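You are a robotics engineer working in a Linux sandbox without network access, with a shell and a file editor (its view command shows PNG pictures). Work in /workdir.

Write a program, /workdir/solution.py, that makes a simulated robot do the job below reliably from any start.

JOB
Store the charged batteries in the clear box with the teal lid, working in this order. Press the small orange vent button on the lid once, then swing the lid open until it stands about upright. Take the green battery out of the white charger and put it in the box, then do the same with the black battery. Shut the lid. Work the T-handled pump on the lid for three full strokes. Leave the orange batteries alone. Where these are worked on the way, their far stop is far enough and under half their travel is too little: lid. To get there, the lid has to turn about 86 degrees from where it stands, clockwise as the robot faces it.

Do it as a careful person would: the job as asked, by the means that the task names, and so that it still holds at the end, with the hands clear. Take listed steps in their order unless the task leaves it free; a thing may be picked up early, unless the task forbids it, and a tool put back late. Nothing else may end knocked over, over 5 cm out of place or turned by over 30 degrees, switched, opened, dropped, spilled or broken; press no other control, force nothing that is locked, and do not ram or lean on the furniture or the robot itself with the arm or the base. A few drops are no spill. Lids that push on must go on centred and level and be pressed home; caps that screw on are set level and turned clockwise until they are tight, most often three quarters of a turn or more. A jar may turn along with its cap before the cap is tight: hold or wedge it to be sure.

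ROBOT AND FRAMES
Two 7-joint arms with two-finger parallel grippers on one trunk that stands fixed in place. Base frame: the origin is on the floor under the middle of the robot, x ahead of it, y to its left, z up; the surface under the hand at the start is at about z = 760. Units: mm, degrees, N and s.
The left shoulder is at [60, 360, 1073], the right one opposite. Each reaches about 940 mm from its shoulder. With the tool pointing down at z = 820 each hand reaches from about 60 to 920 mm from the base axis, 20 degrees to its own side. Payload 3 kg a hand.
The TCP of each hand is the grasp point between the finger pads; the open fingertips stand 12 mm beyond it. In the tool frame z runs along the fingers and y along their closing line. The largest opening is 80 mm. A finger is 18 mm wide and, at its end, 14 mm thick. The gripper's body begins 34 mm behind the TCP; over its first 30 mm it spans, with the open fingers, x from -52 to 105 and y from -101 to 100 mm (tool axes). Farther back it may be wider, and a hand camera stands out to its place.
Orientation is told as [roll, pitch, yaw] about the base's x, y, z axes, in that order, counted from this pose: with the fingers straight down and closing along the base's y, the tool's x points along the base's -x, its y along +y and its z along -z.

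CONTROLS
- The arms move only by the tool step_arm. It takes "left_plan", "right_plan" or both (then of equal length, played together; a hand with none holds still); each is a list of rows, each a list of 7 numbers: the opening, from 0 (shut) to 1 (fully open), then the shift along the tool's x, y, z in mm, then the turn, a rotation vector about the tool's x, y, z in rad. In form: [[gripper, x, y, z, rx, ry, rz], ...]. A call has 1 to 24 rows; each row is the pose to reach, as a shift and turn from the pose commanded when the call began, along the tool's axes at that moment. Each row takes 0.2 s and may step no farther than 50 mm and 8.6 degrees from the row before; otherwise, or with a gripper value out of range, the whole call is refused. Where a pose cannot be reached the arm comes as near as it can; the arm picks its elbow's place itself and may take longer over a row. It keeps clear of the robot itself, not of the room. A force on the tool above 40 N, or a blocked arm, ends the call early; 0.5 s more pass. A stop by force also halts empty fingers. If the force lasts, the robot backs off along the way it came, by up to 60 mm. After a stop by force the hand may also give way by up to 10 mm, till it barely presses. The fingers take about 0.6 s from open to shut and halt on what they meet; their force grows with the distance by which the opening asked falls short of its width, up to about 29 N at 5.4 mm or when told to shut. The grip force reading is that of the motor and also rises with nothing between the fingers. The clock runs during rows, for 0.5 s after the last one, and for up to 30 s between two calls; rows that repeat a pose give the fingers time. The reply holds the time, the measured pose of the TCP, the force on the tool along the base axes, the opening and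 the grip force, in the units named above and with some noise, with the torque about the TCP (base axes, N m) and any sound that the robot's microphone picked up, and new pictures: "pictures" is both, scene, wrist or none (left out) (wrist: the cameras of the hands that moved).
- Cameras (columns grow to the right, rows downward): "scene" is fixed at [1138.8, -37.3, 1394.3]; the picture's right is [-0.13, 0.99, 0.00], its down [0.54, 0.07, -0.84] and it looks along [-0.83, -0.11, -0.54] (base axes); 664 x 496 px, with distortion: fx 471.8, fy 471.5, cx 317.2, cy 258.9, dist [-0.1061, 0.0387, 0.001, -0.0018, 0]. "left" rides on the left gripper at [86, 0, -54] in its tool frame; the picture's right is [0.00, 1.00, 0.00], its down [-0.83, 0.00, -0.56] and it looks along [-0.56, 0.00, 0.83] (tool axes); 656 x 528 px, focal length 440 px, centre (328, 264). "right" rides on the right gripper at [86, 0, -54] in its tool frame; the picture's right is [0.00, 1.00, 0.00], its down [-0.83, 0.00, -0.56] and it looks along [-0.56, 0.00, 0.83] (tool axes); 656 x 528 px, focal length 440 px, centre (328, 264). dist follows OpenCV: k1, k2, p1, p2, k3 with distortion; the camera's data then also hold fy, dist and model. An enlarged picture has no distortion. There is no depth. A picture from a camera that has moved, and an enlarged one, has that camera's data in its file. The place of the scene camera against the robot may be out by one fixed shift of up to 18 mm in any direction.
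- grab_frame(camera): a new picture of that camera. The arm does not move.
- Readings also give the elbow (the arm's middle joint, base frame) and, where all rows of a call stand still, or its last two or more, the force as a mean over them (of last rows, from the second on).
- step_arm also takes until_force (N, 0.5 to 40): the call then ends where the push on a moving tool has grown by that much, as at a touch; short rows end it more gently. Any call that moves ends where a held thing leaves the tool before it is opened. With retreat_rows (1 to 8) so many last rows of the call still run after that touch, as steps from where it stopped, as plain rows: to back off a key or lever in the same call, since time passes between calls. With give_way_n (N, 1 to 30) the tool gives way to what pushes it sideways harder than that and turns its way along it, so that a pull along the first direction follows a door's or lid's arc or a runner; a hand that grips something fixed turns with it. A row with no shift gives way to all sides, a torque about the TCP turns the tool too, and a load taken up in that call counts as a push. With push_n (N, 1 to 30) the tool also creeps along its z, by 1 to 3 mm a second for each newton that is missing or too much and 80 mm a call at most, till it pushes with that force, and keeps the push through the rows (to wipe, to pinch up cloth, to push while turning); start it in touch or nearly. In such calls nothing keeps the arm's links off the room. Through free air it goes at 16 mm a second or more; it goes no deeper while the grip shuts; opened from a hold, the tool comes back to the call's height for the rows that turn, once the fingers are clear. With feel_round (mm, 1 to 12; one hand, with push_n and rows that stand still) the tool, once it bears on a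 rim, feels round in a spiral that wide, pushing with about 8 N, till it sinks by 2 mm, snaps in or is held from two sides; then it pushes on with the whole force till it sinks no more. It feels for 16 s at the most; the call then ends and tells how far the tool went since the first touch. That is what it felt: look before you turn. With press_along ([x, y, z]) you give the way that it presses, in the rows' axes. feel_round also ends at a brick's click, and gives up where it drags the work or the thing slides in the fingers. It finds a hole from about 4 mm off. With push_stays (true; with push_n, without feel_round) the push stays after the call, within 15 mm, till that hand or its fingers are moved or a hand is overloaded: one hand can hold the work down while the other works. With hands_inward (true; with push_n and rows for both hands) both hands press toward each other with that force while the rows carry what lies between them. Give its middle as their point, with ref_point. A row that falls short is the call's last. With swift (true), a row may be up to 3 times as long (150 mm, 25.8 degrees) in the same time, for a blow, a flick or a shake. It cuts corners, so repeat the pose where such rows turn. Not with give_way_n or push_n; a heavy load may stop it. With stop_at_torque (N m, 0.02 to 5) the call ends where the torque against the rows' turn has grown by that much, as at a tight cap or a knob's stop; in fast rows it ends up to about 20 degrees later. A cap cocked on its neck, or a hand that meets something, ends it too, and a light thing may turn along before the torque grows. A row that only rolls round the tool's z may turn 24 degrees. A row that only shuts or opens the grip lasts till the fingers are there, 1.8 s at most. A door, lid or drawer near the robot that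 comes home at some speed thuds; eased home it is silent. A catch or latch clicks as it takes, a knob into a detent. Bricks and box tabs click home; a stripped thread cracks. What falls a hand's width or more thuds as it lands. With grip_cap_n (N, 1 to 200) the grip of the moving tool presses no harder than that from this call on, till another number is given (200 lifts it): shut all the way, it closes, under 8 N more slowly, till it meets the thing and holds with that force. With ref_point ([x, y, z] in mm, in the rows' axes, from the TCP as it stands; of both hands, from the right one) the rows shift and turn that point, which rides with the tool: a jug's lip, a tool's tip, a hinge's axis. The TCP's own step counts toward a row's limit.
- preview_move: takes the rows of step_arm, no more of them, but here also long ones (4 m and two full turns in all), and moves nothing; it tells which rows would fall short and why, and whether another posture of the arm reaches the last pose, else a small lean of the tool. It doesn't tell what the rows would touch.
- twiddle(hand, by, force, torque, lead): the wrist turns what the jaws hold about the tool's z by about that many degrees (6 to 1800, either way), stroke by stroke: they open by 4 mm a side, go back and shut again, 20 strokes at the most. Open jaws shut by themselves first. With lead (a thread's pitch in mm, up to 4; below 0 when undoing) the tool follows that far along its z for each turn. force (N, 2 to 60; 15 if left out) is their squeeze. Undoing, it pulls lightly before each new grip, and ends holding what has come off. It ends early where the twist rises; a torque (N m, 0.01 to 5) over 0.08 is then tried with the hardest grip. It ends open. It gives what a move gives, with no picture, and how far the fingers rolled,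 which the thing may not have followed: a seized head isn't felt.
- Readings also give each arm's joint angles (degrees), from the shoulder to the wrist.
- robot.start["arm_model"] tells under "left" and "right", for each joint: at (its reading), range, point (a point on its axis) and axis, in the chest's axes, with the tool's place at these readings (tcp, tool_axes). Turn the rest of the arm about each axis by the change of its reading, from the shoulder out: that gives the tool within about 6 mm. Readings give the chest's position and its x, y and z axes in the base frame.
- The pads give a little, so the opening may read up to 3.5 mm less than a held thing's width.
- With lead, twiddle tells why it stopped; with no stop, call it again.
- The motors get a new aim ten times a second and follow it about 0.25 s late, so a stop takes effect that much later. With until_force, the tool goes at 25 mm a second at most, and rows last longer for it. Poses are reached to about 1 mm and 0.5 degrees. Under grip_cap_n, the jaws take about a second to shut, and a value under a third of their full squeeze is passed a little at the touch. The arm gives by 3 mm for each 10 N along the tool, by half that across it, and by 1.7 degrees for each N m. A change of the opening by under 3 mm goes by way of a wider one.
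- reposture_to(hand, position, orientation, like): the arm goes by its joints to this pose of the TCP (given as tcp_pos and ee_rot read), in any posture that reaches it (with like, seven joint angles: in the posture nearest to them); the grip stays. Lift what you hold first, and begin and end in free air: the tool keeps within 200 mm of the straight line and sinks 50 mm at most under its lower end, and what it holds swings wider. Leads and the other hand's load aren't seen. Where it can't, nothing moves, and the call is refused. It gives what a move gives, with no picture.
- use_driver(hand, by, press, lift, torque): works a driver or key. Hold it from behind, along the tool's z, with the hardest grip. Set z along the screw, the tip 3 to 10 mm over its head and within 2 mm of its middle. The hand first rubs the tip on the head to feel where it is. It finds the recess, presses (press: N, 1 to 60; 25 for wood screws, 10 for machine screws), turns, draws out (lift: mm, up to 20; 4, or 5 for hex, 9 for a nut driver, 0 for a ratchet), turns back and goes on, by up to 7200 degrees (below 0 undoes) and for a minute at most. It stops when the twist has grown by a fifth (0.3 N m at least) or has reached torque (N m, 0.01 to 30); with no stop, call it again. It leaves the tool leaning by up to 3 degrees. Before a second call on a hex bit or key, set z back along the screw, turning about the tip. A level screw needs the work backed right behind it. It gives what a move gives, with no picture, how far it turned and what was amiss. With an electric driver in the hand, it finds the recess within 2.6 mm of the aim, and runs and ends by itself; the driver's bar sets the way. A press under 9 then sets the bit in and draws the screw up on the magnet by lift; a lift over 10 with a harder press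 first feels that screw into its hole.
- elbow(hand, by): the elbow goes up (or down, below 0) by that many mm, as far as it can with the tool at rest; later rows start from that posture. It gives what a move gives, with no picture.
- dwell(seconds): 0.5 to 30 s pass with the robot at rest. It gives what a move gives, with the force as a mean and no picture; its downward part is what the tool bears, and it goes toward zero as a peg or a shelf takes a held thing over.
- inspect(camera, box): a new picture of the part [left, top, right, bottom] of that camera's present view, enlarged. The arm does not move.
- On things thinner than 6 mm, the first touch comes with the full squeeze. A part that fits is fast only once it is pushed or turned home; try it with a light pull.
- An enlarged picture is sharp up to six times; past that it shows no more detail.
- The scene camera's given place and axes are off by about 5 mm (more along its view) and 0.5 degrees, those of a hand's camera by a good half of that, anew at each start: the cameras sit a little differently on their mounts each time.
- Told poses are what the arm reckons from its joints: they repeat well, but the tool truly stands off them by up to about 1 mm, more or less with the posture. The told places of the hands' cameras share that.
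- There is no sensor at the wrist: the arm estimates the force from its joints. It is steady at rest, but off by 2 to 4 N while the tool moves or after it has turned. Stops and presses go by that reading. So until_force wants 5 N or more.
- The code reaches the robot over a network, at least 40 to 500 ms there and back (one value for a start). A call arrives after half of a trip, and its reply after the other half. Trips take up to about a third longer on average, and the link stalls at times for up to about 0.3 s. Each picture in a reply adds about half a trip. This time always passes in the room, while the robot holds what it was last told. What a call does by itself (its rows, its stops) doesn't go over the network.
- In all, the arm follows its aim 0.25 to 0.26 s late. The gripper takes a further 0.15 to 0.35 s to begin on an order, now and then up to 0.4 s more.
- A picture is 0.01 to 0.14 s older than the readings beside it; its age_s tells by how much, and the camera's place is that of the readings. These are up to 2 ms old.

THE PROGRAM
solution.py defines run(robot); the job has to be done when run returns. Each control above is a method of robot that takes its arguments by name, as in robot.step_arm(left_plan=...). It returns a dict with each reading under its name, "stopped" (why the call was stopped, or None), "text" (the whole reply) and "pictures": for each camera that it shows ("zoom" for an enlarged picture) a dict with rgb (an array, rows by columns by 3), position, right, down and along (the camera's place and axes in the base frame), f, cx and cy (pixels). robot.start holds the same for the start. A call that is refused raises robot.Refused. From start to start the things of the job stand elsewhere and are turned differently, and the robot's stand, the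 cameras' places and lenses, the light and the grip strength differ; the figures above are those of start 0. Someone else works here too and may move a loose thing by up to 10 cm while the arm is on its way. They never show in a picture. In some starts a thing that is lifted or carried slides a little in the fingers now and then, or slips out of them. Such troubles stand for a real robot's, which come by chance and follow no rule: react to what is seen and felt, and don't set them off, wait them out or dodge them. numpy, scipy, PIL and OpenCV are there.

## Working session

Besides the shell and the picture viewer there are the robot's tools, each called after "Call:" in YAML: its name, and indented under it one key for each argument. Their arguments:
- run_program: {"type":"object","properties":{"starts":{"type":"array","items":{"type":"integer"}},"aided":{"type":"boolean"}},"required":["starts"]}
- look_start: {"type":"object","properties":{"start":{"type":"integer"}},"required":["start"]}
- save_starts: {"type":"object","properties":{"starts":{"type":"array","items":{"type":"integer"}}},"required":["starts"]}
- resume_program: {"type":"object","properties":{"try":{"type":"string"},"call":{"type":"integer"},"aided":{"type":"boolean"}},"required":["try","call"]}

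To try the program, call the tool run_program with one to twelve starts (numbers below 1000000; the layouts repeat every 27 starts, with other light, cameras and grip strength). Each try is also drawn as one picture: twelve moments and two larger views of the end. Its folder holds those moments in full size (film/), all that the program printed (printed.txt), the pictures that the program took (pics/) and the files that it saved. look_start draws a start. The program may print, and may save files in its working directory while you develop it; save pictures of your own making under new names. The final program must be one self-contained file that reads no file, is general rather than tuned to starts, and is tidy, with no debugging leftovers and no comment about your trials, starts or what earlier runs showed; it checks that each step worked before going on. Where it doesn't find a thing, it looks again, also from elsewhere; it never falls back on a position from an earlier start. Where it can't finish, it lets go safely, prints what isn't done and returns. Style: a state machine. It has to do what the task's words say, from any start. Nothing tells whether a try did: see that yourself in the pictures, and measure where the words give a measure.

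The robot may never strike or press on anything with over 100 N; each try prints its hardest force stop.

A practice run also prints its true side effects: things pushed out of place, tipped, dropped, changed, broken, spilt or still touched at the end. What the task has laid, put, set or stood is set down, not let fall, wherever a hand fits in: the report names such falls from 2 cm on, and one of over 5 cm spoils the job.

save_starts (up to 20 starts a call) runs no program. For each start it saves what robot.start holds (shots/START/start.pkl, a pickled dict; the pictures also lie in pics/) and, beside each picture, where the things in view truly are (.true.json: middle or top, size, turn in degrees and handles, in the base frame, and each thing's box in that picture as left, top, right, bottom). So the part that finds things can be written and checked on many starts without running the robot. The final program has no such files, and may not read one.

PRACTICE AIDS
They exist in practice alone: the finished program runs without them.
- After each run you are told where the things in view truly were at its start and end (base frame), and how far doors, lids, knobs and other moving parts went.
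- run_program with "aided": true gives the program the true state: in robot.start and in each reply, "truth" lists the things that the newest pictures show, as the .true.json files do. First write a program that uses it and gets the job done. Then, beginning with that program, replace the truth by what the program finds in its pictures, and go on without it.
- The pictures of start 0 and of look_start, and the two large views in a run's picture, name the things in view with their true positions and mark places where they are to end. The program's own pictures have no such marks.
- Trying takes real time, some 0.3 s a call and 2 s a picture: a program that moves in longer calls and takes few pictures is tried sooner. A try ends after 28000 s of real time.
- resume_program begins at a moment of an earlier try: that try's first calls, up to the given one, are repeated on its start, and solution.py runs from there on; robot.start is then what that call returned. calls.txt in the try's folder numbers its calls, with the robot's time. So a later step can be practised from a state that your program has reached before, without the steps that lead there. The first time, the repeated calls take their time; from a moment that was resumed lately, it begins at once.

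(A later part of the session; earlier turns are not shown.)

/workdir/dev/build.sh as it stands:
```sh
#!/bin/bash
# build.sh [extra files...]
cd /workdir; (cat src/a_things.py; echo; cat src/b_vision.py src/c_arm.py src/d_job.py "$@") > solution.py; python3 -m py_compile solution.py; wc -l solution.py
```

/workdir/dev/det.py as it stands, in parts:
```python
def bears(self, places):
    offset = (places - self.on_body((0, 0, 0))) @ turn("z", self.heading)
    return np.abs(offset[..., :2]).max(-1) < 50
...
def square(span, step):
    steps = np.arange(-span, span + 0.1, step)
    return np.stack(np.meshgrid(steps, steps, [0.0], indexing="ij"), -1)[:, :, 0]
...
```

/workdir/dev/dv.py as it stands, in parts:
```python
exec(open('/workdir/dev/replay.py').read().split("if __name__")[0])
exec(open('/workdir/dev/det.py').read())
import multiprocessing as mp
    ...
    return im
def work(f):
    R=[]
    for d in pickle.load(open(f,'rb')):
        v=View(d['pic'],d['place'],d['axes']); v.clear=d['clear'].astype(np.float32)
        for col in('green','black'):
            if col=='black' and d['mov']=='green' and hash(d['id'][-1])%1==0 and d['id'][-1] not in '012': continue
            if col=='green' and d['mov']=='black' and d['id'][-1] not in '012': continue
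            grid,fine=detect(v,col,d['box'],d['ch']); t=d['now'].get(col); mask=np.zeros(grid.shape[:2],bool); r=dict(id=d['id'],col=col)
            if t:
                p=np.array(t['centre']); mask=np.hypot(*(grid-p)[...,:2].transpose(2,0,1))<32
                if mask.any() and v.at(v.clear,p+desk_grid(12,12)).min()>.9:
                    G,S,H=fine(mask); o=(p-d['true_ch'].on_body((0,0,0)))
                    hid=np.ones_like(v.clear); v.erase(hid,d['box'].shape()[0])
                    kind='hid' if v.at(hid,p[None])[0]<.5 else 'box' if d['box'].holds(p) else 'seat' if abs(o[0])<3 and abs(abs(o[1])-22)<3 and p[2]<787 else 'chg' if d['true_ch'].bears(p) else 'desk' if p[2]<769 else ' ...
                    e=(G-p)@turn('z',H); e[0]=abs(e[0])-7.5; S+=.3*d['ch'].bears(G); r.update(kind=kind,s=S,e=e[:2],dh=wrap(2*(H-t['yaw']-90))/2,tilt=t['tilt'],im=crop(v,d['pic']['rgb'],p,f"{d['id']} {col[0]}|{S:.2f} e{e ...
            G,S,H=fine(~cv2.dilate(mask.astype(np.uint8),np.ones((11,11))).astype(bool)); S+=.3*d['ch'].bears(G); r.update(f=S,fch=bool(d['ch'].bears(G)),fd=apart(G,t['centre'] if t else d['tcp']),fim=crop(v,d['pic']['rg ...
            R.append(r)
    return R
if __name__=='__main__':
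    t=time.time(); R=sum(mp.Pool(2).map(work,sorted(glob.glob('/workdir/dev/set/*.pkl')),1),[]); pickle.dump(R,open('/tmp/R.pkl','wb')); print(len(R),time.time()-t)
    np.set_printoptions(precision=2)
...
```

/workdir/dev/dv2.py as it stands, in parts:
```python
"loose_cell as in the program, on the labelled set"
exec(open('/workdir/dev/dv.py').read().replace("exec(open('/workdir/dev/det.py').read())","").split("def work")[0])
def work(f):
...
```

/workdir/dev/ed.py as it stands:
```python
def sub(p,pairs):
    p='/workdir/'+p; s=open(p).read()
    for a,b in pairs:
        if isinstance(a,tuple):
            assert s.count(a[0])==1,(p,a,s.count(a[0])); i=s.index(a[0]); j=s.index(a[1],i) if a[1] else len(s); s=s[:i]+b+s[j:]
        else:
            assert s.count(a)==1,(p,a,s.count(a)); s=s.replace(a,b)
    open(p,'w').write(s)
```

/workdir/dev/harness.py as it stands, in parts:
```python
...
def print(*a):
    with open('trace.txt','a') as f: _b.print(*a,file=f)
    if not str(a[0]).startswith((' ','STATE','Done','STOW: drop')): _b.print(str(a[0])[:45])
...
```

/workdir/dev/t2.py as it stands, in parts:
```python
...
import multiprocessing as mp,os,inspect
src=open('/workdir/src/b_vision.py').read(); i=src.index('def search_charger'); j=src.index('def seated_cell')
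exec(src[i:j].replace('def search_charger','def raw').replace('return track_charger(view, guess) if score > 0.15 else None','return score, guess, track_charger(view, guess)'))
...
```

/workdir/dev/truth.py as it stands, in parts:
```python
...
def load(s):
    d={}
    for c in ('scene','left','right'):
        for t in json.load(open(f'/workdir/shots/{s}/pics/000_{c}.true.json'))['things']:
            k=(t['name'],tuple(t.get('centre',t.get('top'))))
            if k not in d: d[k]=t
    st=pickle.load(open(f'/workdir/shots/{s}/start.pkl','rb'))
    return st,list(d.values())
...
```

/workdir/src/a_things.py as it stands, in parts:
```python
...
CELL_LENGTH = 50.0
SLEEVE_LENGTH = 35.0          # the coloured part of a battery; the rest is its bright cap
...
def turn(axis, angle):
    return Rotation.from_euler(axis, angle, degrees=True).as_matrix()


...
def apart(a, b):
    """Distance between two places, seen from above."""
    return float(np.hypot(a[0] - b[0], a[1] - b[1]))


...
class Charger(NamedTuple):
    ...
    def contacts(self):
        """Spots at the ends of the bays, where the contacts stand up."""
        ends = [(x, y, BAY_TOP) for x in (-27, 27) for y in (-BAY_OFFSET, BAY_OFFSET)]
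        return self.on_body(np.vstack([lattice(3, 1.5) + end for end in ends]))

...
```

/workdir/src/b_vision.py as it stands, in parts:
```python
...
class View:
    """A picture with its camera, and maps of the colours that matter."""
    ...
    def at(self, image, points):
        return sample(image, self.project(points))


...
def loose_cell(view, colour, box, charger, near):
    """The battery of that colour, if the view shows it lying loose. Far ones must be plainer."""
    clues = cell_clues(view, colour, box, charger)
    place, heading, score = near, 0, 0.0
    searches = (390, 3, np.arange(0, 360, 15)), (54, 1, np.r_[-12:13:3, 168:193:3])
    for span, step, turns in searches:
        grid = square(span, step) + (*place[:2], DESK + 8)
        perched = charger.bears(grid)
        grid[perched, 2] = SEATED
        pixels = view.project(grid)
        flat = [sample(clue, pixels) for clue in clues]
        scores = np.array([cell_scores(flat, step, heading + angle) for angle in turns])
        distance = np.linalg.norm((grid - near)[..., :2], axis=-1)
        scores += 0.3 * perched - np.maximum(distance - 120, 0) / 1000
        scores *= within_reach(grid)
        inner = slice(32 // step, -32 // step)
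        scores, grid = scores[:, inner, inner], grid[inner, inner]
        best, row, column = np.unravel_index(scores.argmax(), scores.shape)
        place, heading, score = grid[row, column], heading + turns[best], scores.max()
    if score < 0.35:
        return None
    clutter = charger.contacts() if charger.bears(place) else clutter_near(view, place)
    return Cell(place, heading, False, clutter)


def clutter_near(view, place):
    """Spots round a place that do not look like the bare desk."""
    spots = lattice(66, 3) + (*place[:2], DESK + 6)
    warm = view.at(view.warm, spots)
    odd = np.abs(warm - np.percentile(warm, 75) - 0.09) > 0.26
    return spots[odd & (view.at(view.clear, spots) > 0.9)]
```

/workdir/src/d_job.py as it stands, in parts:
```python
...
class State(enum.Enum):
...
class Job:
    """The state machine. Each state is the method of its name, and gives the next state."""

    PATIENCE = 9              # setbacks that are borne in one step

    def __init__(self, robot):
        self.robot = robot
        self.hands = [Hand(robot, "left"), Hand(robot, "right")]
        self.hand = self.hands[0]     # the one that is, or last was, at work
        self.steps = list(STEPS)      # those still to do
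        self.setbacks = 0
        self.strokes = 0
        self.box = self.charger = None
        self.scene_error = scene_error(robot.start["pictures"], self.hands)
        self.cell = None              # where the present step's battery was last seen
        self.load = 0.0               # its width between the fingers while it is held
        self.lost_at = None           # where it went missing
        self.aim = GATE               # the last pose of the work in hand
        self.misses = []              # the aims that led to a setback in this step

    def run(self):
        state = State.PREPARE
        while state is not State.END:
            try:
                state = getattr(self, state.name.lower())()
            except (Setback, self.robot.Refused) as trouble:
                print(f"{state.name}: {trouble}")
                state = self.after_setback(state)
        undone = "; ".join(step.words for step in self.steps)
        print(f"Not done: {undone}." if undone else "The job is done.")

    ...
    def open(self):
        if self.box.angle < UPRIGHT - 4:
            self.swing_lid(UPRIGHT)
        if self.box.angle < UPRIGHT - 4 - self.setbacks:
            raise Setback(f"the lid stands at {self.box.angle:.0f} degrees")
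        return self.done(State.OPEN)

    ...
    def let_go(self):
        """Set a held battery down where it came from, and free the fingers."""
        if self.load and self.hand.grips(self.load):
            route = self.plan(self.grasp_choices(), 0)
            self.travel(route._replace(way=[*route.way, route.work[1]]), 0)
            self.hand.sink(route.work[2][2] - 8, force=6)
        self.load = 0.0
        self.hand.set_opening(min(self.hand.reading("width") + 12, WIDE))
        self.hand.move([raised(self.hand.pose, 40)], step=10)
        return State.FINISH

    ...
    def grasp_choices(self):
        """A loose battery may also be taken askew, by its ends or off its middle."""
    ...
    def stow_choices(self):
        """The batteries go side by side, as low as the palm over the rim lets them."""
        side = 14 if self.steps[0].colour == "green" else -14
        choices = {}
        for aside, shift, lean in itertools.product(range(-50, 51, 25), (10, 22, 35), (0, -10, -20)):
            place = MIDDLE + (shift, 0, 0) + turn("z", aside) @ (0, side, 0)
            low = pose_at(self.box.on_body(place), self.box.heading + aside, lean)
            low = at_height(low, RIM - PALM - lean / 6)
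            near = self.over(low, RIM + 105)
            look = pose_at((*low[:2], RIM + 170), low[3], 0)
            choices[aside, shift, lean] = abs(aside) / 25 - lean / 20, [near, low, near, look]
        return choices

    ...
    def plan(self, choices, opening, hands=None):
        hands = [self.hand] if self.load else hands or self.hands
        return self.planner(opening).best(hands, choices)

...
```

```bash
cd /workdir && python3 - <<'E'
import sys; sys.path.insert(0,'dev')
from ed import sub
sub('src/d_job.py',[
('''    """The state machine. Each state is the method of its name, and gives the next state."""''','''    """The state machine. Each state has a method that gives the next state."""'''),
('''        state = State.PREPARE
        while''','''        methods = {State.PREPARE: self.prepare, State.LOCATE: self.locate,
                   State.VENT: self.vent, State.OPEN: self.open,
                   State.SEEK: self.seek, State.FETCH: self.fetch, State.STOW: self.stow,
                   State.SHUT: self.shut, State.PUMP: self.pump,
                   State.RECOVER: self.recover, State.LET_GO: self.let_go,
                   State.FINISH: self.finish}
        state = State.PREPARE
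        while'''),
('getattr(self, state.name.lower())()','methods[state]()'),
('''        for aside, shift, lean in itertools.product(range(-50, 51, 25), (10, 22, 35), (0, -10, -20)):
''','''        for aside, shift, lean in itertools.product(asides, (10, 22, 35), (0, -10, -20)):
'''),
('''        side = 14 if self.steps[0].colour == "green" else -14
        choices = {}
''','''        side = 14 if self.steps[0].colour == "green" else -14
        asides, choices = range(-50, 51, 25), {}
'''),
('''            route = self.plan(self.grasp_choices(), 0)
''','''            self.misses = []
            route = self.plan(self.grasp_choices(), 0)
''')])
E
sed -i "s/^_NDROP=.*/_NDROP={'g':2,'b':2}; _TRUTH=False/" dev/scatter.py && bash dev/build.sh dev/harness.py dev/scatter.py
```

```text
1523 solution.py
```

Call:
run_program:
  starts: [54,56,62,65,71,72,34,43]
  aided: true

```text
start 54: the program ran to its end; ended at 438 s after 157 calls; force stops 0; side effects: none; picture: runs/016_start54/film.png
truly, at the start (base frame, mm): vent key middle [466.0, -35.0, 862.0], slid to -0.0 (shut 0.0, open 2.0); lid middle [519.0, -62.0, 857.0], turned to -0.0 degrees (shut 0.0, open 90.0); rechargeable battery middle [690.0, -58.0, 786.0], turned -90.0 degrees; rechargeable battery middle [690.0, -102.0, 786.0], turned -90.0 degrees; pump handle middle [522.0, -75.0, 932.0], slid to -0.0 (shut 0.0, open 40.0); desk fan vanes middle [675.0, -441.0, 1025.0], turned to 0.0 degrees (shut 0.0, open 180.0); desk fan middle [715.0, -451.0, 959.0], turned -105.0 degrees; desk fan speed dial middle [647.0, -433.0, 807.0], turned to 0.0 degrees (shut 0.0, open 120.0); vacuum box middle [522.0, -72.0, 804.0], turned -166.0 degrees; charging pad middle [670.0, 120.0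, 766.0], turned -90.0 degrees; rechargeable battery middle [490.0, -260.0, 767.0], turned -90.0 degrees
truly, at the end (base frame, mm): vent key middle [468.0, -40.0, 862.0], slid to -0.0 (shut 0.0, open 2.0); lid middle [521.0, -66.0, 857.0], turned to -0.0 degrees (shut 0.0, open 90.0); rechargeable battery middle [472.0, -42.0, 771.0], turned -83.0 degrees; pump handle middle [524.0, -79.0, 932.0], slid to -0.0 (shut 0.0, open 40.0); desk fan vanes middle [675.0, -441.0, 1025.0], turned to 0.0 degrees (shut 0.0, open 180.0)
truly, parts that move: vent key slides from 0 (shut) to 2 (open) mm: -0 at the start, -0 to 1.7 on the way, -0 at the end; lid turns from 0 (shut) to 90 (open) degrees: -0 at the start, -0 to 89.1 on the way, -0 at the end; pump handle slides from 0 (shut) to 40 (open) mm: -0 at the start, -0 to 40 on the way, -0 at the end; desk fan vanes turns from 0 (shut) to 180 (open) degrees: 0 at the start, 0 to 0 on the way, 0 at the end; desk fan speed dial turns from 0 (shut) to 120 (open) degrees: 0 at the start, 0 to 0 on the way, 0 at the end; spring contact slides from 0 (shut) to 2 (open) mm: 1.5 at the start, -0 to 1.6 on the way, -0 at the end; left desk drawer slides from 0 (shut) to 355 (open) mm: 0 at the start, 0 to 0 on the way, 0 at the end; right desk drawer slides from 0 (shut) to 355 (open) mm: 0 at the start, 0 to 0 on the way, 0 at the end
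STOW: stopped in row 13 (left hand): the held
FETCH: the fingers did not get hold of the ba
FETCH: the battery is not where it was
FETCH: the battery is not where it was
The job is done.

start 56: the program ran to its end; ended at 512 s after 186 calls; force stops 0; side effects: none; picture: runs/016_start56/film.png
truly, at the start (base frame, mm): vent key middle [445.0, 72.0, 862.0], slid to -0.0 (shut 0.0, open 2.0); lid middle [475.0, 20.0, 857.0], turned to -0.0 degrees (shut 0.0, open 90.0); rechargeable battery middle [690.0, -158.0, 786.0], turned -90.0 degrees; rechargeable battery middle [690.0, -202.0, 786.0], turned -90.0 degrees; pump handle middle [471.0, 8.0, 932.0], slid to -0.0 (shut 0.0, open 40.0); desk fan vanes middle [675.0, -541.0, 1025.0], turned to 0.0 degrees (shut 0.0, open 180.0); rechargeable battery middle [490.0, -330.0, 767.0], turned -90.0 degrees; rechargeable battery middle [490.0, -360.0, 767.0], turned -90.0 degrees
truly, at the end (base frame, mm): lid middle [446.0, -65.0, 940.0], turned to 89.7 degrees (shut 0.0, open 90.0); rechargeable battery middle [759.0, -38.0, 785.0], turned 109.0 degrees; vacuum box top [474.0, 15.0, 764.0], turned 161.0 degrees; rechargeable battery middle [690.0, -202.0, 786.0], turned -90.0 degrees; pump handle middle [421.0, -136.0, 927.0], slid to -0.0 (shut 0.0, open 40.0); desk fan vanes middle [675.0, -541.0, 1025.0], turned to 0.0 degrees (shut 0.0, open 180.0)
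truly, parts that move: vent key slides from 0 (shut) to 2 (open) mm: -0 at the start, -0 to 1.7 on the way, -0 at the end; lid turns from 0 (shut) to 90 (open) degrees: -0 at the start, -0 to 89.7 on the way, 89.7 at the end; pump handle slides from 0 (shut) to 40 (open) mm: -0 at the start, -0 to -0 on the way, -0 at the end; desk fan vanes turns from 0 (shut) to 180 (open) degrees: 0 at the start, 0 to 0 on the way, 0 at the end; spring contact slides from 0 (shut) to 2 (open) mm: 1.5 at the start, -0 to 1.6 on the way, 1.5 at the end; desk lamp switch slides from 0 (shut) to 2 (open) mm: -0 at the start, -0 to -0 on the way, -0 at the end; left desk drawer slides from 0 (shut) to 355 (open) mm: 0 at the start, 0 to 0 on the way, 0 at the end
FETCH: the fingers did not get hold of the ba
FETCH: stopped in row 7 (right hand): the hel
FETCH: the battery is not where it was
FETCH: the battery is not where it was
FETCH: the battery is not where it was
FETCH: the battery is not where it was
FETCH: the battery is not where it was
FETCH: the battery is not where it was
FETCH: the battery is not where it was
Not done: put the green battery in the box; p

start 62: the program ran to its end; ended at 639 s after 241 calls; force stops 0; side effects: none; picture: runs/016_start62/film.png
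truly, at the start (base frame, mm): vent key middle [495.0, 162.0, 862.0], slid to -0.0 (shut 0.0, open 2.0); lid middle [465.0, 110.0, 857.0], turned to -0.0 degrees (shut 0.0, open 90.0); rechargeable battery middle [690.0, -58.0, 786.0], turned -90.0 degrees; rechargeable battery middle [690.0, -102.0, 786.0], turned -90.0 degrees; pump handle middle [452.0, 108.0, 932.0], slid to -0.0 (shut 0.0, open 40.0); desk fan vanes middle [674.0, -441.0, 1025.0], turned to 0.0 degrees (shut 0.0, open 180.0); desk fan plug middle [938.0, -260.0, 940.0], turned -90.0 degrees; battery charger plug middle [938.0, -80.0, 940.0], turned -90.0 degrees; desk fan middle [715.0, -451.0, 959.0], turned -105.0 degrees; desk fan speed dial middle [647.0, -433.0, 807.0], turned to 0.0 degrees (shut 0.0, open 120.0); battery charger middle [690.0, -80.0, 772.0], turned -90.0 degrees; rechargeable battery middle [490.0, -230.0, 767.0], turned -90.0 degrees; rechargeable battery middle [490.0, -260.0, 767.0], turned -90.0 degrees
truly, at the end (base frame, mm): vent key middle [491.0, 163.0, 862.0], slid to -0.0 (shut 0.0, open 2.0); lid middle [461.0, 112.0, 857.0], turned to -0.0 degrees (shut 0.0, open 90.0); pump handle middle [448.0, 110.0, 932.0], slid to -0.0 (shut 0.0, open 40.0); desk fan vanes middle [674.0, -441.0, 1025.0], turned to 0.0 degrees (shut 0.0, open 180.0)
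truly, parts that move: vent key slides from 0 (shut) to 2 (open) mm: -0 at the start, -0 to 1.8 on the way, -0 at the end; lid turns from 0 (shut) to 90 (open) degrees: -0 at the start, -0 to 89 on the way, -0 at the end; pump handle slides from 0 (shut) to 40 (open) mm: -0 at the start, -0 to 39.8 on the way, -0 at the end; desk fan vanes turns from 0 (shut) to 180 (open) degrees: 0 at the start, 0 to 0 on the way, 0 at the end; desk fan speed dial turns from 0 (shut) to 120 (open) degrees: 0 at the start, 0 to 0 on the way, 0 at the end; desk lamp switch slides from 0 (shut) to 2 (open) mm: -0 at the start, -0 to -0 on the way, -0 at the end; spring contact slides from 0 (shut) to 2 (open) mm: 1.5 at the start, -0 to 1.6 on the way, -0 at the end
FETCH: the fingers did not get hold of the ba
FETCH: the fingers did not get hold of the ba
FETCH: the fingers did not get hold of the ba
FETCH: the fingers did not get hold of the ba
FETCH: the fingers did not get hold of the ba
The job is done.

start 65: the program ran to its end; ended at 546 s after 189 calls; force stops 2, the hardest at 40 N; side effects: none; picture: runs/016_start65/film.png
truly, at the start (base frame, mm): vent key middle [470.0, 202.0, 862.0], slid to -0.0 (shut 0.0, open 2.0); lid middle [504.0, 153.0, 857.0], turned to -0.0 degrees (shut 0.0, open 90.0); rechargeable battery middle [740.0, -58.0, 786.0], turned -90.0 degrees; rechargeable battery middle [740.0, -102.0, 786.0], turned -90.0 degrees; pump handle middle [501.0, 140.0, 932.0], slid to -0.0 (shut 0.0, open 40.0); desk lamp middle [751.0, 370.0, 988.0], turned -80.0 degrees; vacuum box middle [501.0, 143.0, 804.0], turned 166.0 degrees; desk fan vanes middle [724.0, -441.0, 1025.0], turned to 0.0 degrees (shut 0.0, open 180.0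)
truly, at the end (base frame, mm): vent key middle [469.0, 200.0, 862.0], slid to -0.0 (shut 0.0, open 2.0); lid middle [503.0, 152.0, 857.0], turned to -0.0 degrees (shut 0.0, open 90.0); rechargeable battery middle [534.0, 131.0, 771.0], turned -9.0 degrees; pump handle middle [500.0, 139.0, 932.0], slid to -0.0 (shut 0.0, open 40.0); desk fan vanes middle [724.0, -441.0, 1025.0], turned to 0.0 degrees (shut 0.0, open 180.0)
truly, parts that move: vent key slides from 0 (shut) to 2 (open) mm: -0 at the start, -0 to 1.8 on the way, -0 at the end; lid turns from 0 (shut) to 90 (open) degrees: -0 at the start, -0 to 89.1 on the way, -0 at the end; pump handle slides from 0 (shut) to 40 (open) mm: -0 at the start, -0 to 40 on the way, -0 at the end; desk fan vanes turns from 0 (shut) to 180 (open) degrees: 0 at the start, 0 to 0 on the way, 0 at the end; desk lamp switch slides from 0 (shut) to 2 (open) mm: -0 at the start, -0 to -0 on the way, -0 at the end; spring contact slides from 0 (shut) to 2 (open) mm: 1.5 at the start, -0 to 1.6 on the way, -0 at the end; desk fan speed dial turns from 0 (shut) to 120 (open) degrees: 0 at the start, 0 to 0 on the way, 0 at the end
FETCH: the fingers did not get hold of the ba
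FETCH: stopped in row 16 (left hand): the for
FETCH: stopped in row 13 (left hand): the for
The job is done.

start 71: the program ran to its end; ended at 549 s after 203 calls; force stops 1, the hardest at 40 N; side effects: none; picture: runs/016_start71/film.png
truly, at the start (base frame, mm): vent key middle [558.0, 154.0, 862.0], slid to -0.0 (shut 0.0, open 2.0); lid middle [507.0, 184.0, 857.0], turned to -0.0 degrees (shut 0.0, open 90.0); rechargeable battery middle [740.0, 42.0, 786.0], turned -90.0 degrees; rechargeable battery middle [740.0, -2.0, 786.0], turned -90.0 degrees; pump handle middle [504.0, 197.0, 932.0], slid to -0.0 (shut 0.0, open 40.0); desk fan vanes middle [724.0, -341.0, 1025.0], turned to 0.0 degrees (shut 0.0, open 180.0)
truly, at the end (base frame, mm): vent key middle [555.0, 156.0, 863.0], slid to -0.0 (shut 0.0, open 2.0); lid middle [504.0, 185.0, 857.0], turned to 0.2 degrees (shut 0.0, open 90.0); rechargeable battery middle [504.0, 223.0, 771.0], turned 153.0 degrees; vacuum box top [503.0, 188.0, 764.0], turned 11.0 degrees; pump handle middle [501.0, 198.0, 932.0], slid to -0.0 (shut 0.0, open 40.0); desk fan vanes middle [724.0, -341.0, 1025.0], turned to 0.0 degrees (shut 0.0, open 180.0)
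truly, parts that move: vent key slides from 0 (shut) to 2 (open) mm: -0 at the start, -0 to 1.8 on the way, -0 at the end; lid turns from 0 (shut) to 90 (open) degrees: -0 at the start, -0 to 89.3 on the way, 0.2 at the end; pump handle slides from 0 (shut) to 40 (open) mm: -0 at the start, -0 to 40 on the way, -0 at the end; desk fan vanes turns from 0 (shut) to 180 (open) degrees: 0 at the start, 0 to 0 on the way, 0 at the end; desk lamp switch slides from 0 (shut) to 2 (open) mm: -0 at the start, -0 to -0 on the way, -0 at the end; spring contact slides from 0 (shut) to 2 (open) mm: 1.5 at the start, -0 to 1.6 on the way, -0 at the end; desk fan speed dial turns from 0 (shut) to 120 (open) degrees: 0 at the start, 0 to 0 on the way, 0 at the end
FETCH: the fingers did not get hold of the ba
FETCH: the fingers did not get hold of the ba
STOW: stopped in row 13 (right hand): the hel
STOW: stopped in row 7 (right hand): the held
FETCH: stopped in row 8 (right hand): the hel
The job is done.

start 72: the program ran to its end; ended at 882 s after 310 calls; force stops 0; side effects: none; picture: runs/016_start72/film.png
truly, at the start (base frame, mm): vent key middle [474.0, 73.0, 862.0], slid to -0.0 (shut 0.0, open 2.0); lid middle [513.0, 28.0, 857.0], turned to -0.0 degrees (shut 0.0, open 90.0); rechargeable battery middle [740.0, -58.0, 786.0], turned -90.0 degrees; rechargeable battery middle [740.0, -102.0, 786.0], turned -90.0 degrees; pump handle middle [512.0, 15.0, 932.0], slid to -0.0 (shut 0.0, open 40.0); desk fan vanes middle [725.0, -441.0, 1025.0], turned to 0.0 degrees (shut 0.0, open 180.0)
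truly, at the end (base frame, mm): lid middle [500.0, -60.0, 940.0], turned to 89.0 degrees (shut 0.0, open 90.0); rechargeable battery middle [501.0, 45.0, 771.0], turned 171.0 degrees; vacuum box top [512.0, 23.0, 764.0], turned 172.0 degrees; rechargeable battery middle [672.0, -38.0, 785.0], turned 68.0 degrees; pump handle middle [489.0, -135.0, 928.0], slid to -0.0 (shut 0.0, open 40.0); desk fan vanes middle [725.0, -441.0, 1025.0], turned to 0.0 degrees (shut 0.0, open 180.0)
truly, parts that move: vent key slides from 0 (shut) to 2 (open) mm: -0 at the start, -0 to 1.6 on the way, -0 at the end; lid turns from 0 (shut) to 90 (open) degrees: -0 at the start, -0 to 89 on the way, 89 at the end; pump handle slides from 0 (shut) to 40 (open) mm: -0 at the start, -0 to -0 on the way, -0 at the end; desk fan vanes turns from 0 (shut) to 180 (open) degrees: 0 at the start, 0 to 0 on the way, 0 at the end; spring contact slides from 0 (shut) to 2 (open) mm: 1.5 at the start, -0 to 1.6 on the way, -0 at the end; desk fan speed dial turns from 0 (shut) to 120 (open) degrees: 0 at the start, 0 to 0 on the way, 0 at the end; left desk drawer slides from 0 (shut) to 355 (open) mm: 0 at the start, 0 to 0 on the way, 0 at the end; right desk drawer slides from 0 (shut) to 355 (open) mm: 0 at the start, 0 to 0 on the way, 0 at the end
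STOW: stopped in row 8 (right hand): the held
FETCH: stopped in row 8 (left hand): the held
FETCH: the fingers did not get hold of the ba
FETCH: the battery has left the fingers
FETCH: the battery is not where it was
FETCH: the battery is not where it was
FETCH: the battery is not where it was
FETCH: the battery is not where it was
FETCH: the battery is not where it was
FETCH: the battery is not where it was
FETCH: the battery is not where it was
FETCH: the battery is not where it was
Not done: put the black battery in the box; s

start 34: the program ran to its end; ended at 420 s after 165 calls; force stops 0; side effects: none; picture: runs/016_start34/film.png
truly, at the start (base frame, mm): vent key middle [654.0, -49.0, 862.0], slid to -0.0 (shut 0.0, open 2.0); lid middle [616.0, -4.0, 857.0], turned to -0.0 degrees (shut 0.0, open 90.0); rechargeable battery middle [840.0, -108.0, 786.0], turned -90.0 degrees; rechargeable battery middle [840.0, -152.0, 786.0], turned -90.0 degrees; pump handle middle [617.0, 9.0, 932.0], slid to -0.0 (shut 0.0, open 40.0); desk fan vanes middle [825.0, -491.0, 1025.0], turned to 0.0 degrees (shut 0.0, open 180.0); rechargeable battery middle [640.0, -280.0, 767.0], turned -90.0 degrees; rechargeable battery middle [640.0, -310.0, 767.0], turned -90.0 degrees
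truly, at the end (base frame, mm): vent key middle [674.0, 83.0, 979.0], slid to -0.0 (shut 0.0, open 2.0); lid middle [628.0, 85.0, 940.0], turned to 89.4 degrees (shut 0.0, open 90.0); rechargeable battery middle [867.0, -194.0, 767.0], turned -107.0 degrees; vacuum box top [616.0, 1.0, 764.0], turned -8.0 degrees; rechargeable battery middle [843.0, -147.0, 785.0], turned -89.0 degrees; pump handle middle [639.0, 159.0, 928.0], slid to -0.0 (shut 0.0, open 40.0)
truly, parts that move: vent key slides from 0 (shut) to 2 (open) mm: -0 at the start, -0 to 1.7 on the way, -0 at the end; lid turns from 0 (shut) to 90 (open) degrees: -0 at the start, -0 to 89.4 on the way, 89.4 at the end; pump handle slides from 0 (shut) to 40 (open) mm: -0 at the start, -0 to -0 on the way, -0 at the end; desk fan vanes turns from 0 (shut) to 180 (open) degrees: 0 at the start, -0.1 to 0 on the way, -0.1 at the end; left desk drawer slides from 0 (shut) to 355 (open) mm: 0 at the start, 0 to 0 on the way, 0 at the end; desk lamp switch slides from 0 (shut) to 2 (open) mm: -0 at the start, -0 to -0 on the way, -0 at the end; desk fan speed dial turns from 0 (shut) to 120 (open) degrees: 0 at the start, 0 to 0 on the way, 0 at the end; spring contact slides from 0 (shut) to 2 (open) mm: 1.5 at the start, -0 to 1.6 on the way, -0 at the end
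FETCH: the fingers did not get hold of the ba
FETCH: the fingers did not get hold of the ba
FETCH: the fingers did not get hold of the ba
FETCH: the fingers did not get hold of the ba
FETCH: the fingers did not get hold of the ba
FETCH: the fingers did not get hold of the ba
FETCH: the fingers did not get hold of the ba
FETCH: the fingers did not get hold of the ba
FETCH: stopped in row 19 (right hand): the ar
Not done: put the green battery in the box; p

start 43: the program ran to its end; ended at 591 s after 215 calls; force stops 0; side effects: none; picture: runs/016_start43/film.png
truly, at the start (base frame, mm): vent key middle [503.0, 48.0, 862.0], slid to -0.0 (shut 0.0, open 2.0); lid middle [538.0, 96.0, 857.0], turned to -0.0 degrees (shut 0.0, open 90.0); rechargeable battery middle [790.0, -8.0, 786.0], turned -90.0 degrees; rechargeable battery middle [790.0, -52.0, 786.0], turned -90.0 degrees; pump handle middle [551.0, 97.0, 932.0], slid to -0.0 (shut 0.0, open 40.0); desk fan vanes middle [774.0, -391.0, 1025.0], turned to 0.0 degrees (shut 0.0, open 180.0)
truly, at the end (base frame, mm): vent key middle [504.0, 48.0, 862.0], slid to -0.0 (shut 0.0, open 2.0); lid middle [539.0, 96.0, 857.0], turned to -0.0 degrees (shut 0.0, open 90.0); rechargeable battery middle [543.0, 89.0, 771.0], turned -2.0 degrees; vacuum box top [542.0, 96.0, 764.0], turned -85.0 degrees; rechargeable battery middle [554.0, 124.0, 771.0], turned 135.0 degrees; pump handle middle [552.0, 97.0, 932.0], slid to -0.0 (shut 0.0, open 40.0); desk fan vanes middle [774.0, -391.0, 1025.0], turned to 0.0 degrees (shut 0.0, open 180.0)
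truly, parts that move: vent key slides from 0 (shut) to 2 (open) mm: -0 at the start, -0 to 1.7 on the way, -0 at the end; lid turns from 0 (shut) to 90 (open) degrees: -0 at the start, -0 to 89.7 on the way, -0 at the end; pump handle slides from 0 (shut) to 40 (open) mm: -0 at the start, -0 to 40 on the way, -0 at the end; desk fan vanes turns from 0 (shut) to 180 (open) degrees: 0 at the start, 0 to 0 on the way, 0 at the end; left desk drawer slides from 0 (shut) to 355 (open) mm: 0 at the start, 0 to 0 on the way, 0 at the end; spring contact slides from 0 (shut) to 2 (open) mm: 1.5 at the start, -0 to 1.9 on the way, -0 at the end
FETCH: the fingers did not get hold of the ba
RECOVER: the right hand fell short of its aim
The job is done.
```

```bash
cd /workdir && python3 dev/ga.py 16.56 16.72 16.34 16.62 16.71 16.65 16.54 | cut -c1-420; grep -h 'passed its limit\|blocked\|the arm' runs/016_start{65,71,34}/trace.txt | grep '^  #' | cut -c1-170; grep -B3 'fell short' runs/016_start43/trace.txt | cut -c1-170
```

```text
== 016_start56
 #28 ch[1 22] z786 h0 : [s-0 l4 e-0,-2 tip782 w12]
 #48 ch[-70 210] z778 h-25 box[62 -132] h84: [s26 l-15 e11,-4 tip771 w12]
 #68 ch[68 126] z767 h-36 : [s-3 l-0 e9,0 tip772 w0]
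 #81 ch[89 138] z767 h-14 : [s-1 l0 e11,2 tip782 w] [s-1 l0 e10,2 tip760 w12/0] <#85 the held thing left the to>
== 016_start72
 #28 ch[0 22] z786 h0 : [s0 l8 e0,0 tip782 w12]
 #45 ch[-125 182] z773 h-90 box[92 -91] h8: [s-50 l15 e-5,4 tip760 w13/12] <#50 the held thing left the to>
 #62 ch[19 113] z767 h-13 : [s-2 l0 e-5,-1 tip782 w] [s-2 l0 e-5,-1 tip760 w12/0] <#66 the held thing left the to>
 #75 ch[-44 83] z767 h-15 : [s90 l0 e-46,46 tip760 w0] [s0 l15 e11,0 tip760 w12]
 #105 ch[0 -22] z786 h0 : [s0 l8 e0,-1 tip782 w12]
 #124 ch[-72 49] z774 h-30 : [s-3 l30 e8,1 tip760 w13/0]
== 016_start34
 #26 ch[1 22] z786 h0 : [s-0 l-12 e-1,-1 tip782 w12]
 #46 ch[31 -67] z767 h-20 : [s-1 l15 e4,-2 tip774 w0] [s86 l-15 e-5,7 tip781 w] [s86 l-15 e-5,7 tip774 w0] [s-26 l30 e4,3 tip774 w0] [s24 l-15 e-4,3 tip774 w0] [s-88 l30 e6,-7 tip782 w] [s-88 l30 e6,-7 tip771 w0] [s-1 l-15 e-8,0 tip774 w0] [s-26 l15 e13,4 tip774 w0] [s24 l30 e14,-4 tip782 w] [s24 l30 e13,-4 tip774 w0] <#160 the arm was blocked; the c>
== 016_start62
 #27 ch[1 22] z786 h0 : [s-0 l-0 e4,1 tip782 w12]
 #47 ch[18 221] z779 h30 : [s-78 l15 e-12,-77 tip785 w0] [s-84 l0 e-1,-10 tip782 w] [s-84 l0 e-1,-11 tip772 w50]
 #88 ch[-18 -78] z767 h-41 : [s-1 l15 e9,-1 tip774 w0] [s-88 l-0 e-0,-10 tip782 w] [s-88 l-0 e-0,-10 tip774 w0] [s-26 l-0 e9,3 tip774 w0] [s-1 l-15 e-2,-0 tip760 w12]
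 #152 ch[0 -22] z785 h2 : [s0 l-0 e-1,0 tip782 w12]
 #169 ch[-122 242] z767 h-67 box[112 27] h-77: [s76 l-15 e-8,7 tip772 w0]
 #182 ch[-123 251] z767 h-68 box[113 36] h-78: [s77 l45 e3,-9 tip783 w] [s77 l45 e3,-10 tip762 w51]
 #203 ch[-62 55] z767 h37 : [s-26 l-0 e11,3 tip760 w13]
== 016_start71
 #26 ch[0 22] z786 h0 : [s-0 l-16 e-0,-0 tip782 w12]
 #50 ch[-137 -55] z767 h-26 : [s-10 l-15 e73,-6 tip760 w0] [s-10 l0 e-7,-0 tip782 w] <#65 the force on the tool pass> [s-10 l0 e-7,-0 tip760 w12]
 #86 ch[-164 61] z767 h56 box[118 50] h-45: [s34 l-15 e5,0 tip775 w0] [s59 l15 e-11,3 tip781 w] [s59 l15 e-11,3 tip761 w12] <#103 the held thing left the to>
 #113 ch[0 -22] z785 h0 : [s-0 l-8 e0,0 tip783 w12]
 #133 ch[-63 35] z776 h26 : [s-14 l-0 e10,-0 tip760 w12] <#137 the held thing left the to>
 #149 ch[-110 29] z767 h15 : [s-87 l0 e-1,8 tip781 w] [s-87 l-0 e-0,8 tip760 w50/0] <#153 the held thing left the to>
 #165 ch[-118 26] z767 h40 : [s-47 l15 e-4,-3 tip760 w12]
== 016_start65
 #25 ch[1 22] z786 h0 : [s-0 l-16 e-3,-2 tip781 w12]
 #42 ch[-151 37] z767 h-23 : [s24 l-15 e-59,-55 tip759 w0] [s-1 l30 e-5,0 tip781 w] [s-1 l30 e-6,0 tip759 w12] <#73 the force on the tool pass> <#77 the force on the tool pass>
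 #85 ch[-130 328] z767 h-18 box[122 -79] h86: [s25 l45 e-2,4 tip759 w13]
 #109 ch[0 -22] z785 h0 : [s1 l-0 e1,0 tip782 w12]
 #130 ch[-138 185] z767 h71 box[-18 -106] h-5: [s-89 l30 e1,8 tip760 w50]
 #148 ch[-34 113] z767 h-18 : [s-3 l-0 e-8,-0 tip760 w12]
== 016_start54
 #30 ch[1 22] z786 h0 : [s-0 l4 e1,-0 tip782 w12] <#35 the held thing left the to>
 #47 ch[0 -22] z786 h1 : [s-0 l-20 e1,-0 tip781 w12]
 #76 ch[-12 30] z789 h66 : [s-31 l-0 e10,7 tip782 w20]
 #99 ch[-3 28] z789 h41 : [s20 l15 e3,3 tip779 w12]
 #119 ch[-189 135] z767 h-47 box[106 6] h29: [s-23 l-15 e-10,-1 tip760 w12]
  #73 t212.5 l n18 [563.9, 203.1, 1000.6] [-0.1, -14.9, -175.7] F [0.9, -1.7, -2.6] w 79.9 0.1 [63, 13, -50, 115, 15, 71, -170] stops so far: 1, the hardest at 40 N stopp
  #77 t227.9 l n13 [588.2, 236.5, 955.9] [-0.3, -14.7, -105.0] F [2.3, -1.2, -0.6] w 79.9 0.0 [54, 12, -46, 124, 30, 52, -116] stops so far: 2, the hardest at 40 N stoppe
  #65 t183.2 l n12 until_force=6 [597.0, -31.1, 772.4] [0.0, 0.0, -36.0] F [-1.4, 1.4, 1.9] w 20.6 0.0 [6, 52, 33, 96, -39, 43, 22] stops so far: 1, the hardest at 40 N s
  #160 t405.9 r n19 [852.8, -180.0, 895.7] [0.2, 44.2, -107.6] F [2.1, -3.0, 1.0] w 80.0 0.1 [24, 59, -31, 66, 80, 63, 76] the right wrist leant on something, up to 13 N 
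STATE recover
  #134 t383.5 r n2 grip_cap_n=200 [794.5, -27.4, 904.9] [0.0, -0.1, 126.3] F [-0.2, -0.1, 0.8] w 12.1 0.2 [24, 72, 0, 27, 0, 80, -101]
  #135 t384.4 r n5 [794.5, -27.4, 904.9] [0.0, -0.1, 126.3] F [-0.2, 0.0, 0.7] w 12.1 0.1 [24, 72, 0, 27, 0, 80, -101]
RECOVER: the right hand fell short of its aim
```

```bash
cd /workdir && python3 - <<'E'
import sys; sys.path.insert(0,'dev')
from ed import sub
sub('src/b_vision.py',[
('''    clutter = charger.contacts() if''','''    place = place + toward_cap(view, place, heading)
    clutter = charger.contacts() if'''),
('''def clutter_near(view, place):''','''def toward_cap(view, place, heading):
    """From a sleeve's middle to the battery's. The shiny cap shows as stripes beyond one end."""
    axes = turn("z", heading).T
    patch = square(9, 1.5) * (0.4, 1, 1)
    stripes = [np.abs(np.diff(view.at(view.light, place + (patch + (end, 0, 0)) @ axes).mean(0)))
               for end in (CELL_LENGTH / 2, -CELL_LENGTH / 2)]
    fore, aft = np.sum(stripes, axis=1) + 0.05
    return axes[0] * np.clip(np.log2(fore / aft), -1, 1) * (CELL_LENGTH - SLEEVE_LENGTH) / 2


def clutter_near(view, place):''')])
E
export OMP_NUM_THREADS=1 OPENBLAS_NUM_THREADS=1; timeout 250 python3 dev/mkset.py 12 16 >/dev/null 2>&1; ls dev/set | wc -l
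cat > dev/dv3.py <<'E'
exec(open('/workdir/dev/dv.py').read().replace("exec(open('/workdir/dev/det.py').read())","").split("def work")[0])
tc=toward_cap; last=[]
def toward_cap(*a): last.append(tc(*a)); return last[-1]
def work(f):
    R=[]
    for d in pickle.load(open(f,'rb')):
        col=d['mov']; t=d['now'].get(col)
        if not t or t['centre'][2]>800 or t['centre'][2] in(785,786,771): continue
        v=View(d['pic'],d['place'],d['axes']); v.clear=d['clear'].astype(np.float32); p=np.array(t['centre'])
        if np.linalg.norm(v.place-p)>320: continue
        c=loose_cell(v,col,d['box'],d['ch'],p)
        if c and apart(c.place,p)<25: R.append((col=='black',0 if p[2]<769 else 1 if d['ch'].bears(p) else 2,abs(((c.place-last[-1]-p)@turn('z',c.heading))[0]),abs(((c.place-p)@turn('z',c.heading))[0])))
    return R
if __name__=='__main__':
    R=np.array(sum(mp.Pool(2).map(work,sorted(glob.glob('/workdir/dev/set/*.pkl')),1),[]))
    for b in(0,1):
        for k in range(3):
            S=R[(R[:,0]==b)&(R[:,1]==k)]; print(b,['desk','charger','other'][k],len(S),np.percentile(S[:,2],[50,90,100]).round(),np.percentile(S[:,3],[50,90,100]).round())
E
timeout 300 python3 dev/dv3.py
```

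```text
43
0 desk 73 [ 8. 10. 11.] [ 2.  4. 11.]
0 charger 45 [ 8. 13. 16.] [ 2.  7. 11.]
0 other 16 [10. 14. 19.] [ 3.  9. 11.]
1 desk 61 [ 8. 11. 11.] [2. 3. 6.]
1 charger 47 [ 8. 12. 15.] [ 3.  9. 16.]
1 other 15 [ 7. 11. 11.] [3. 4. 6.]
```

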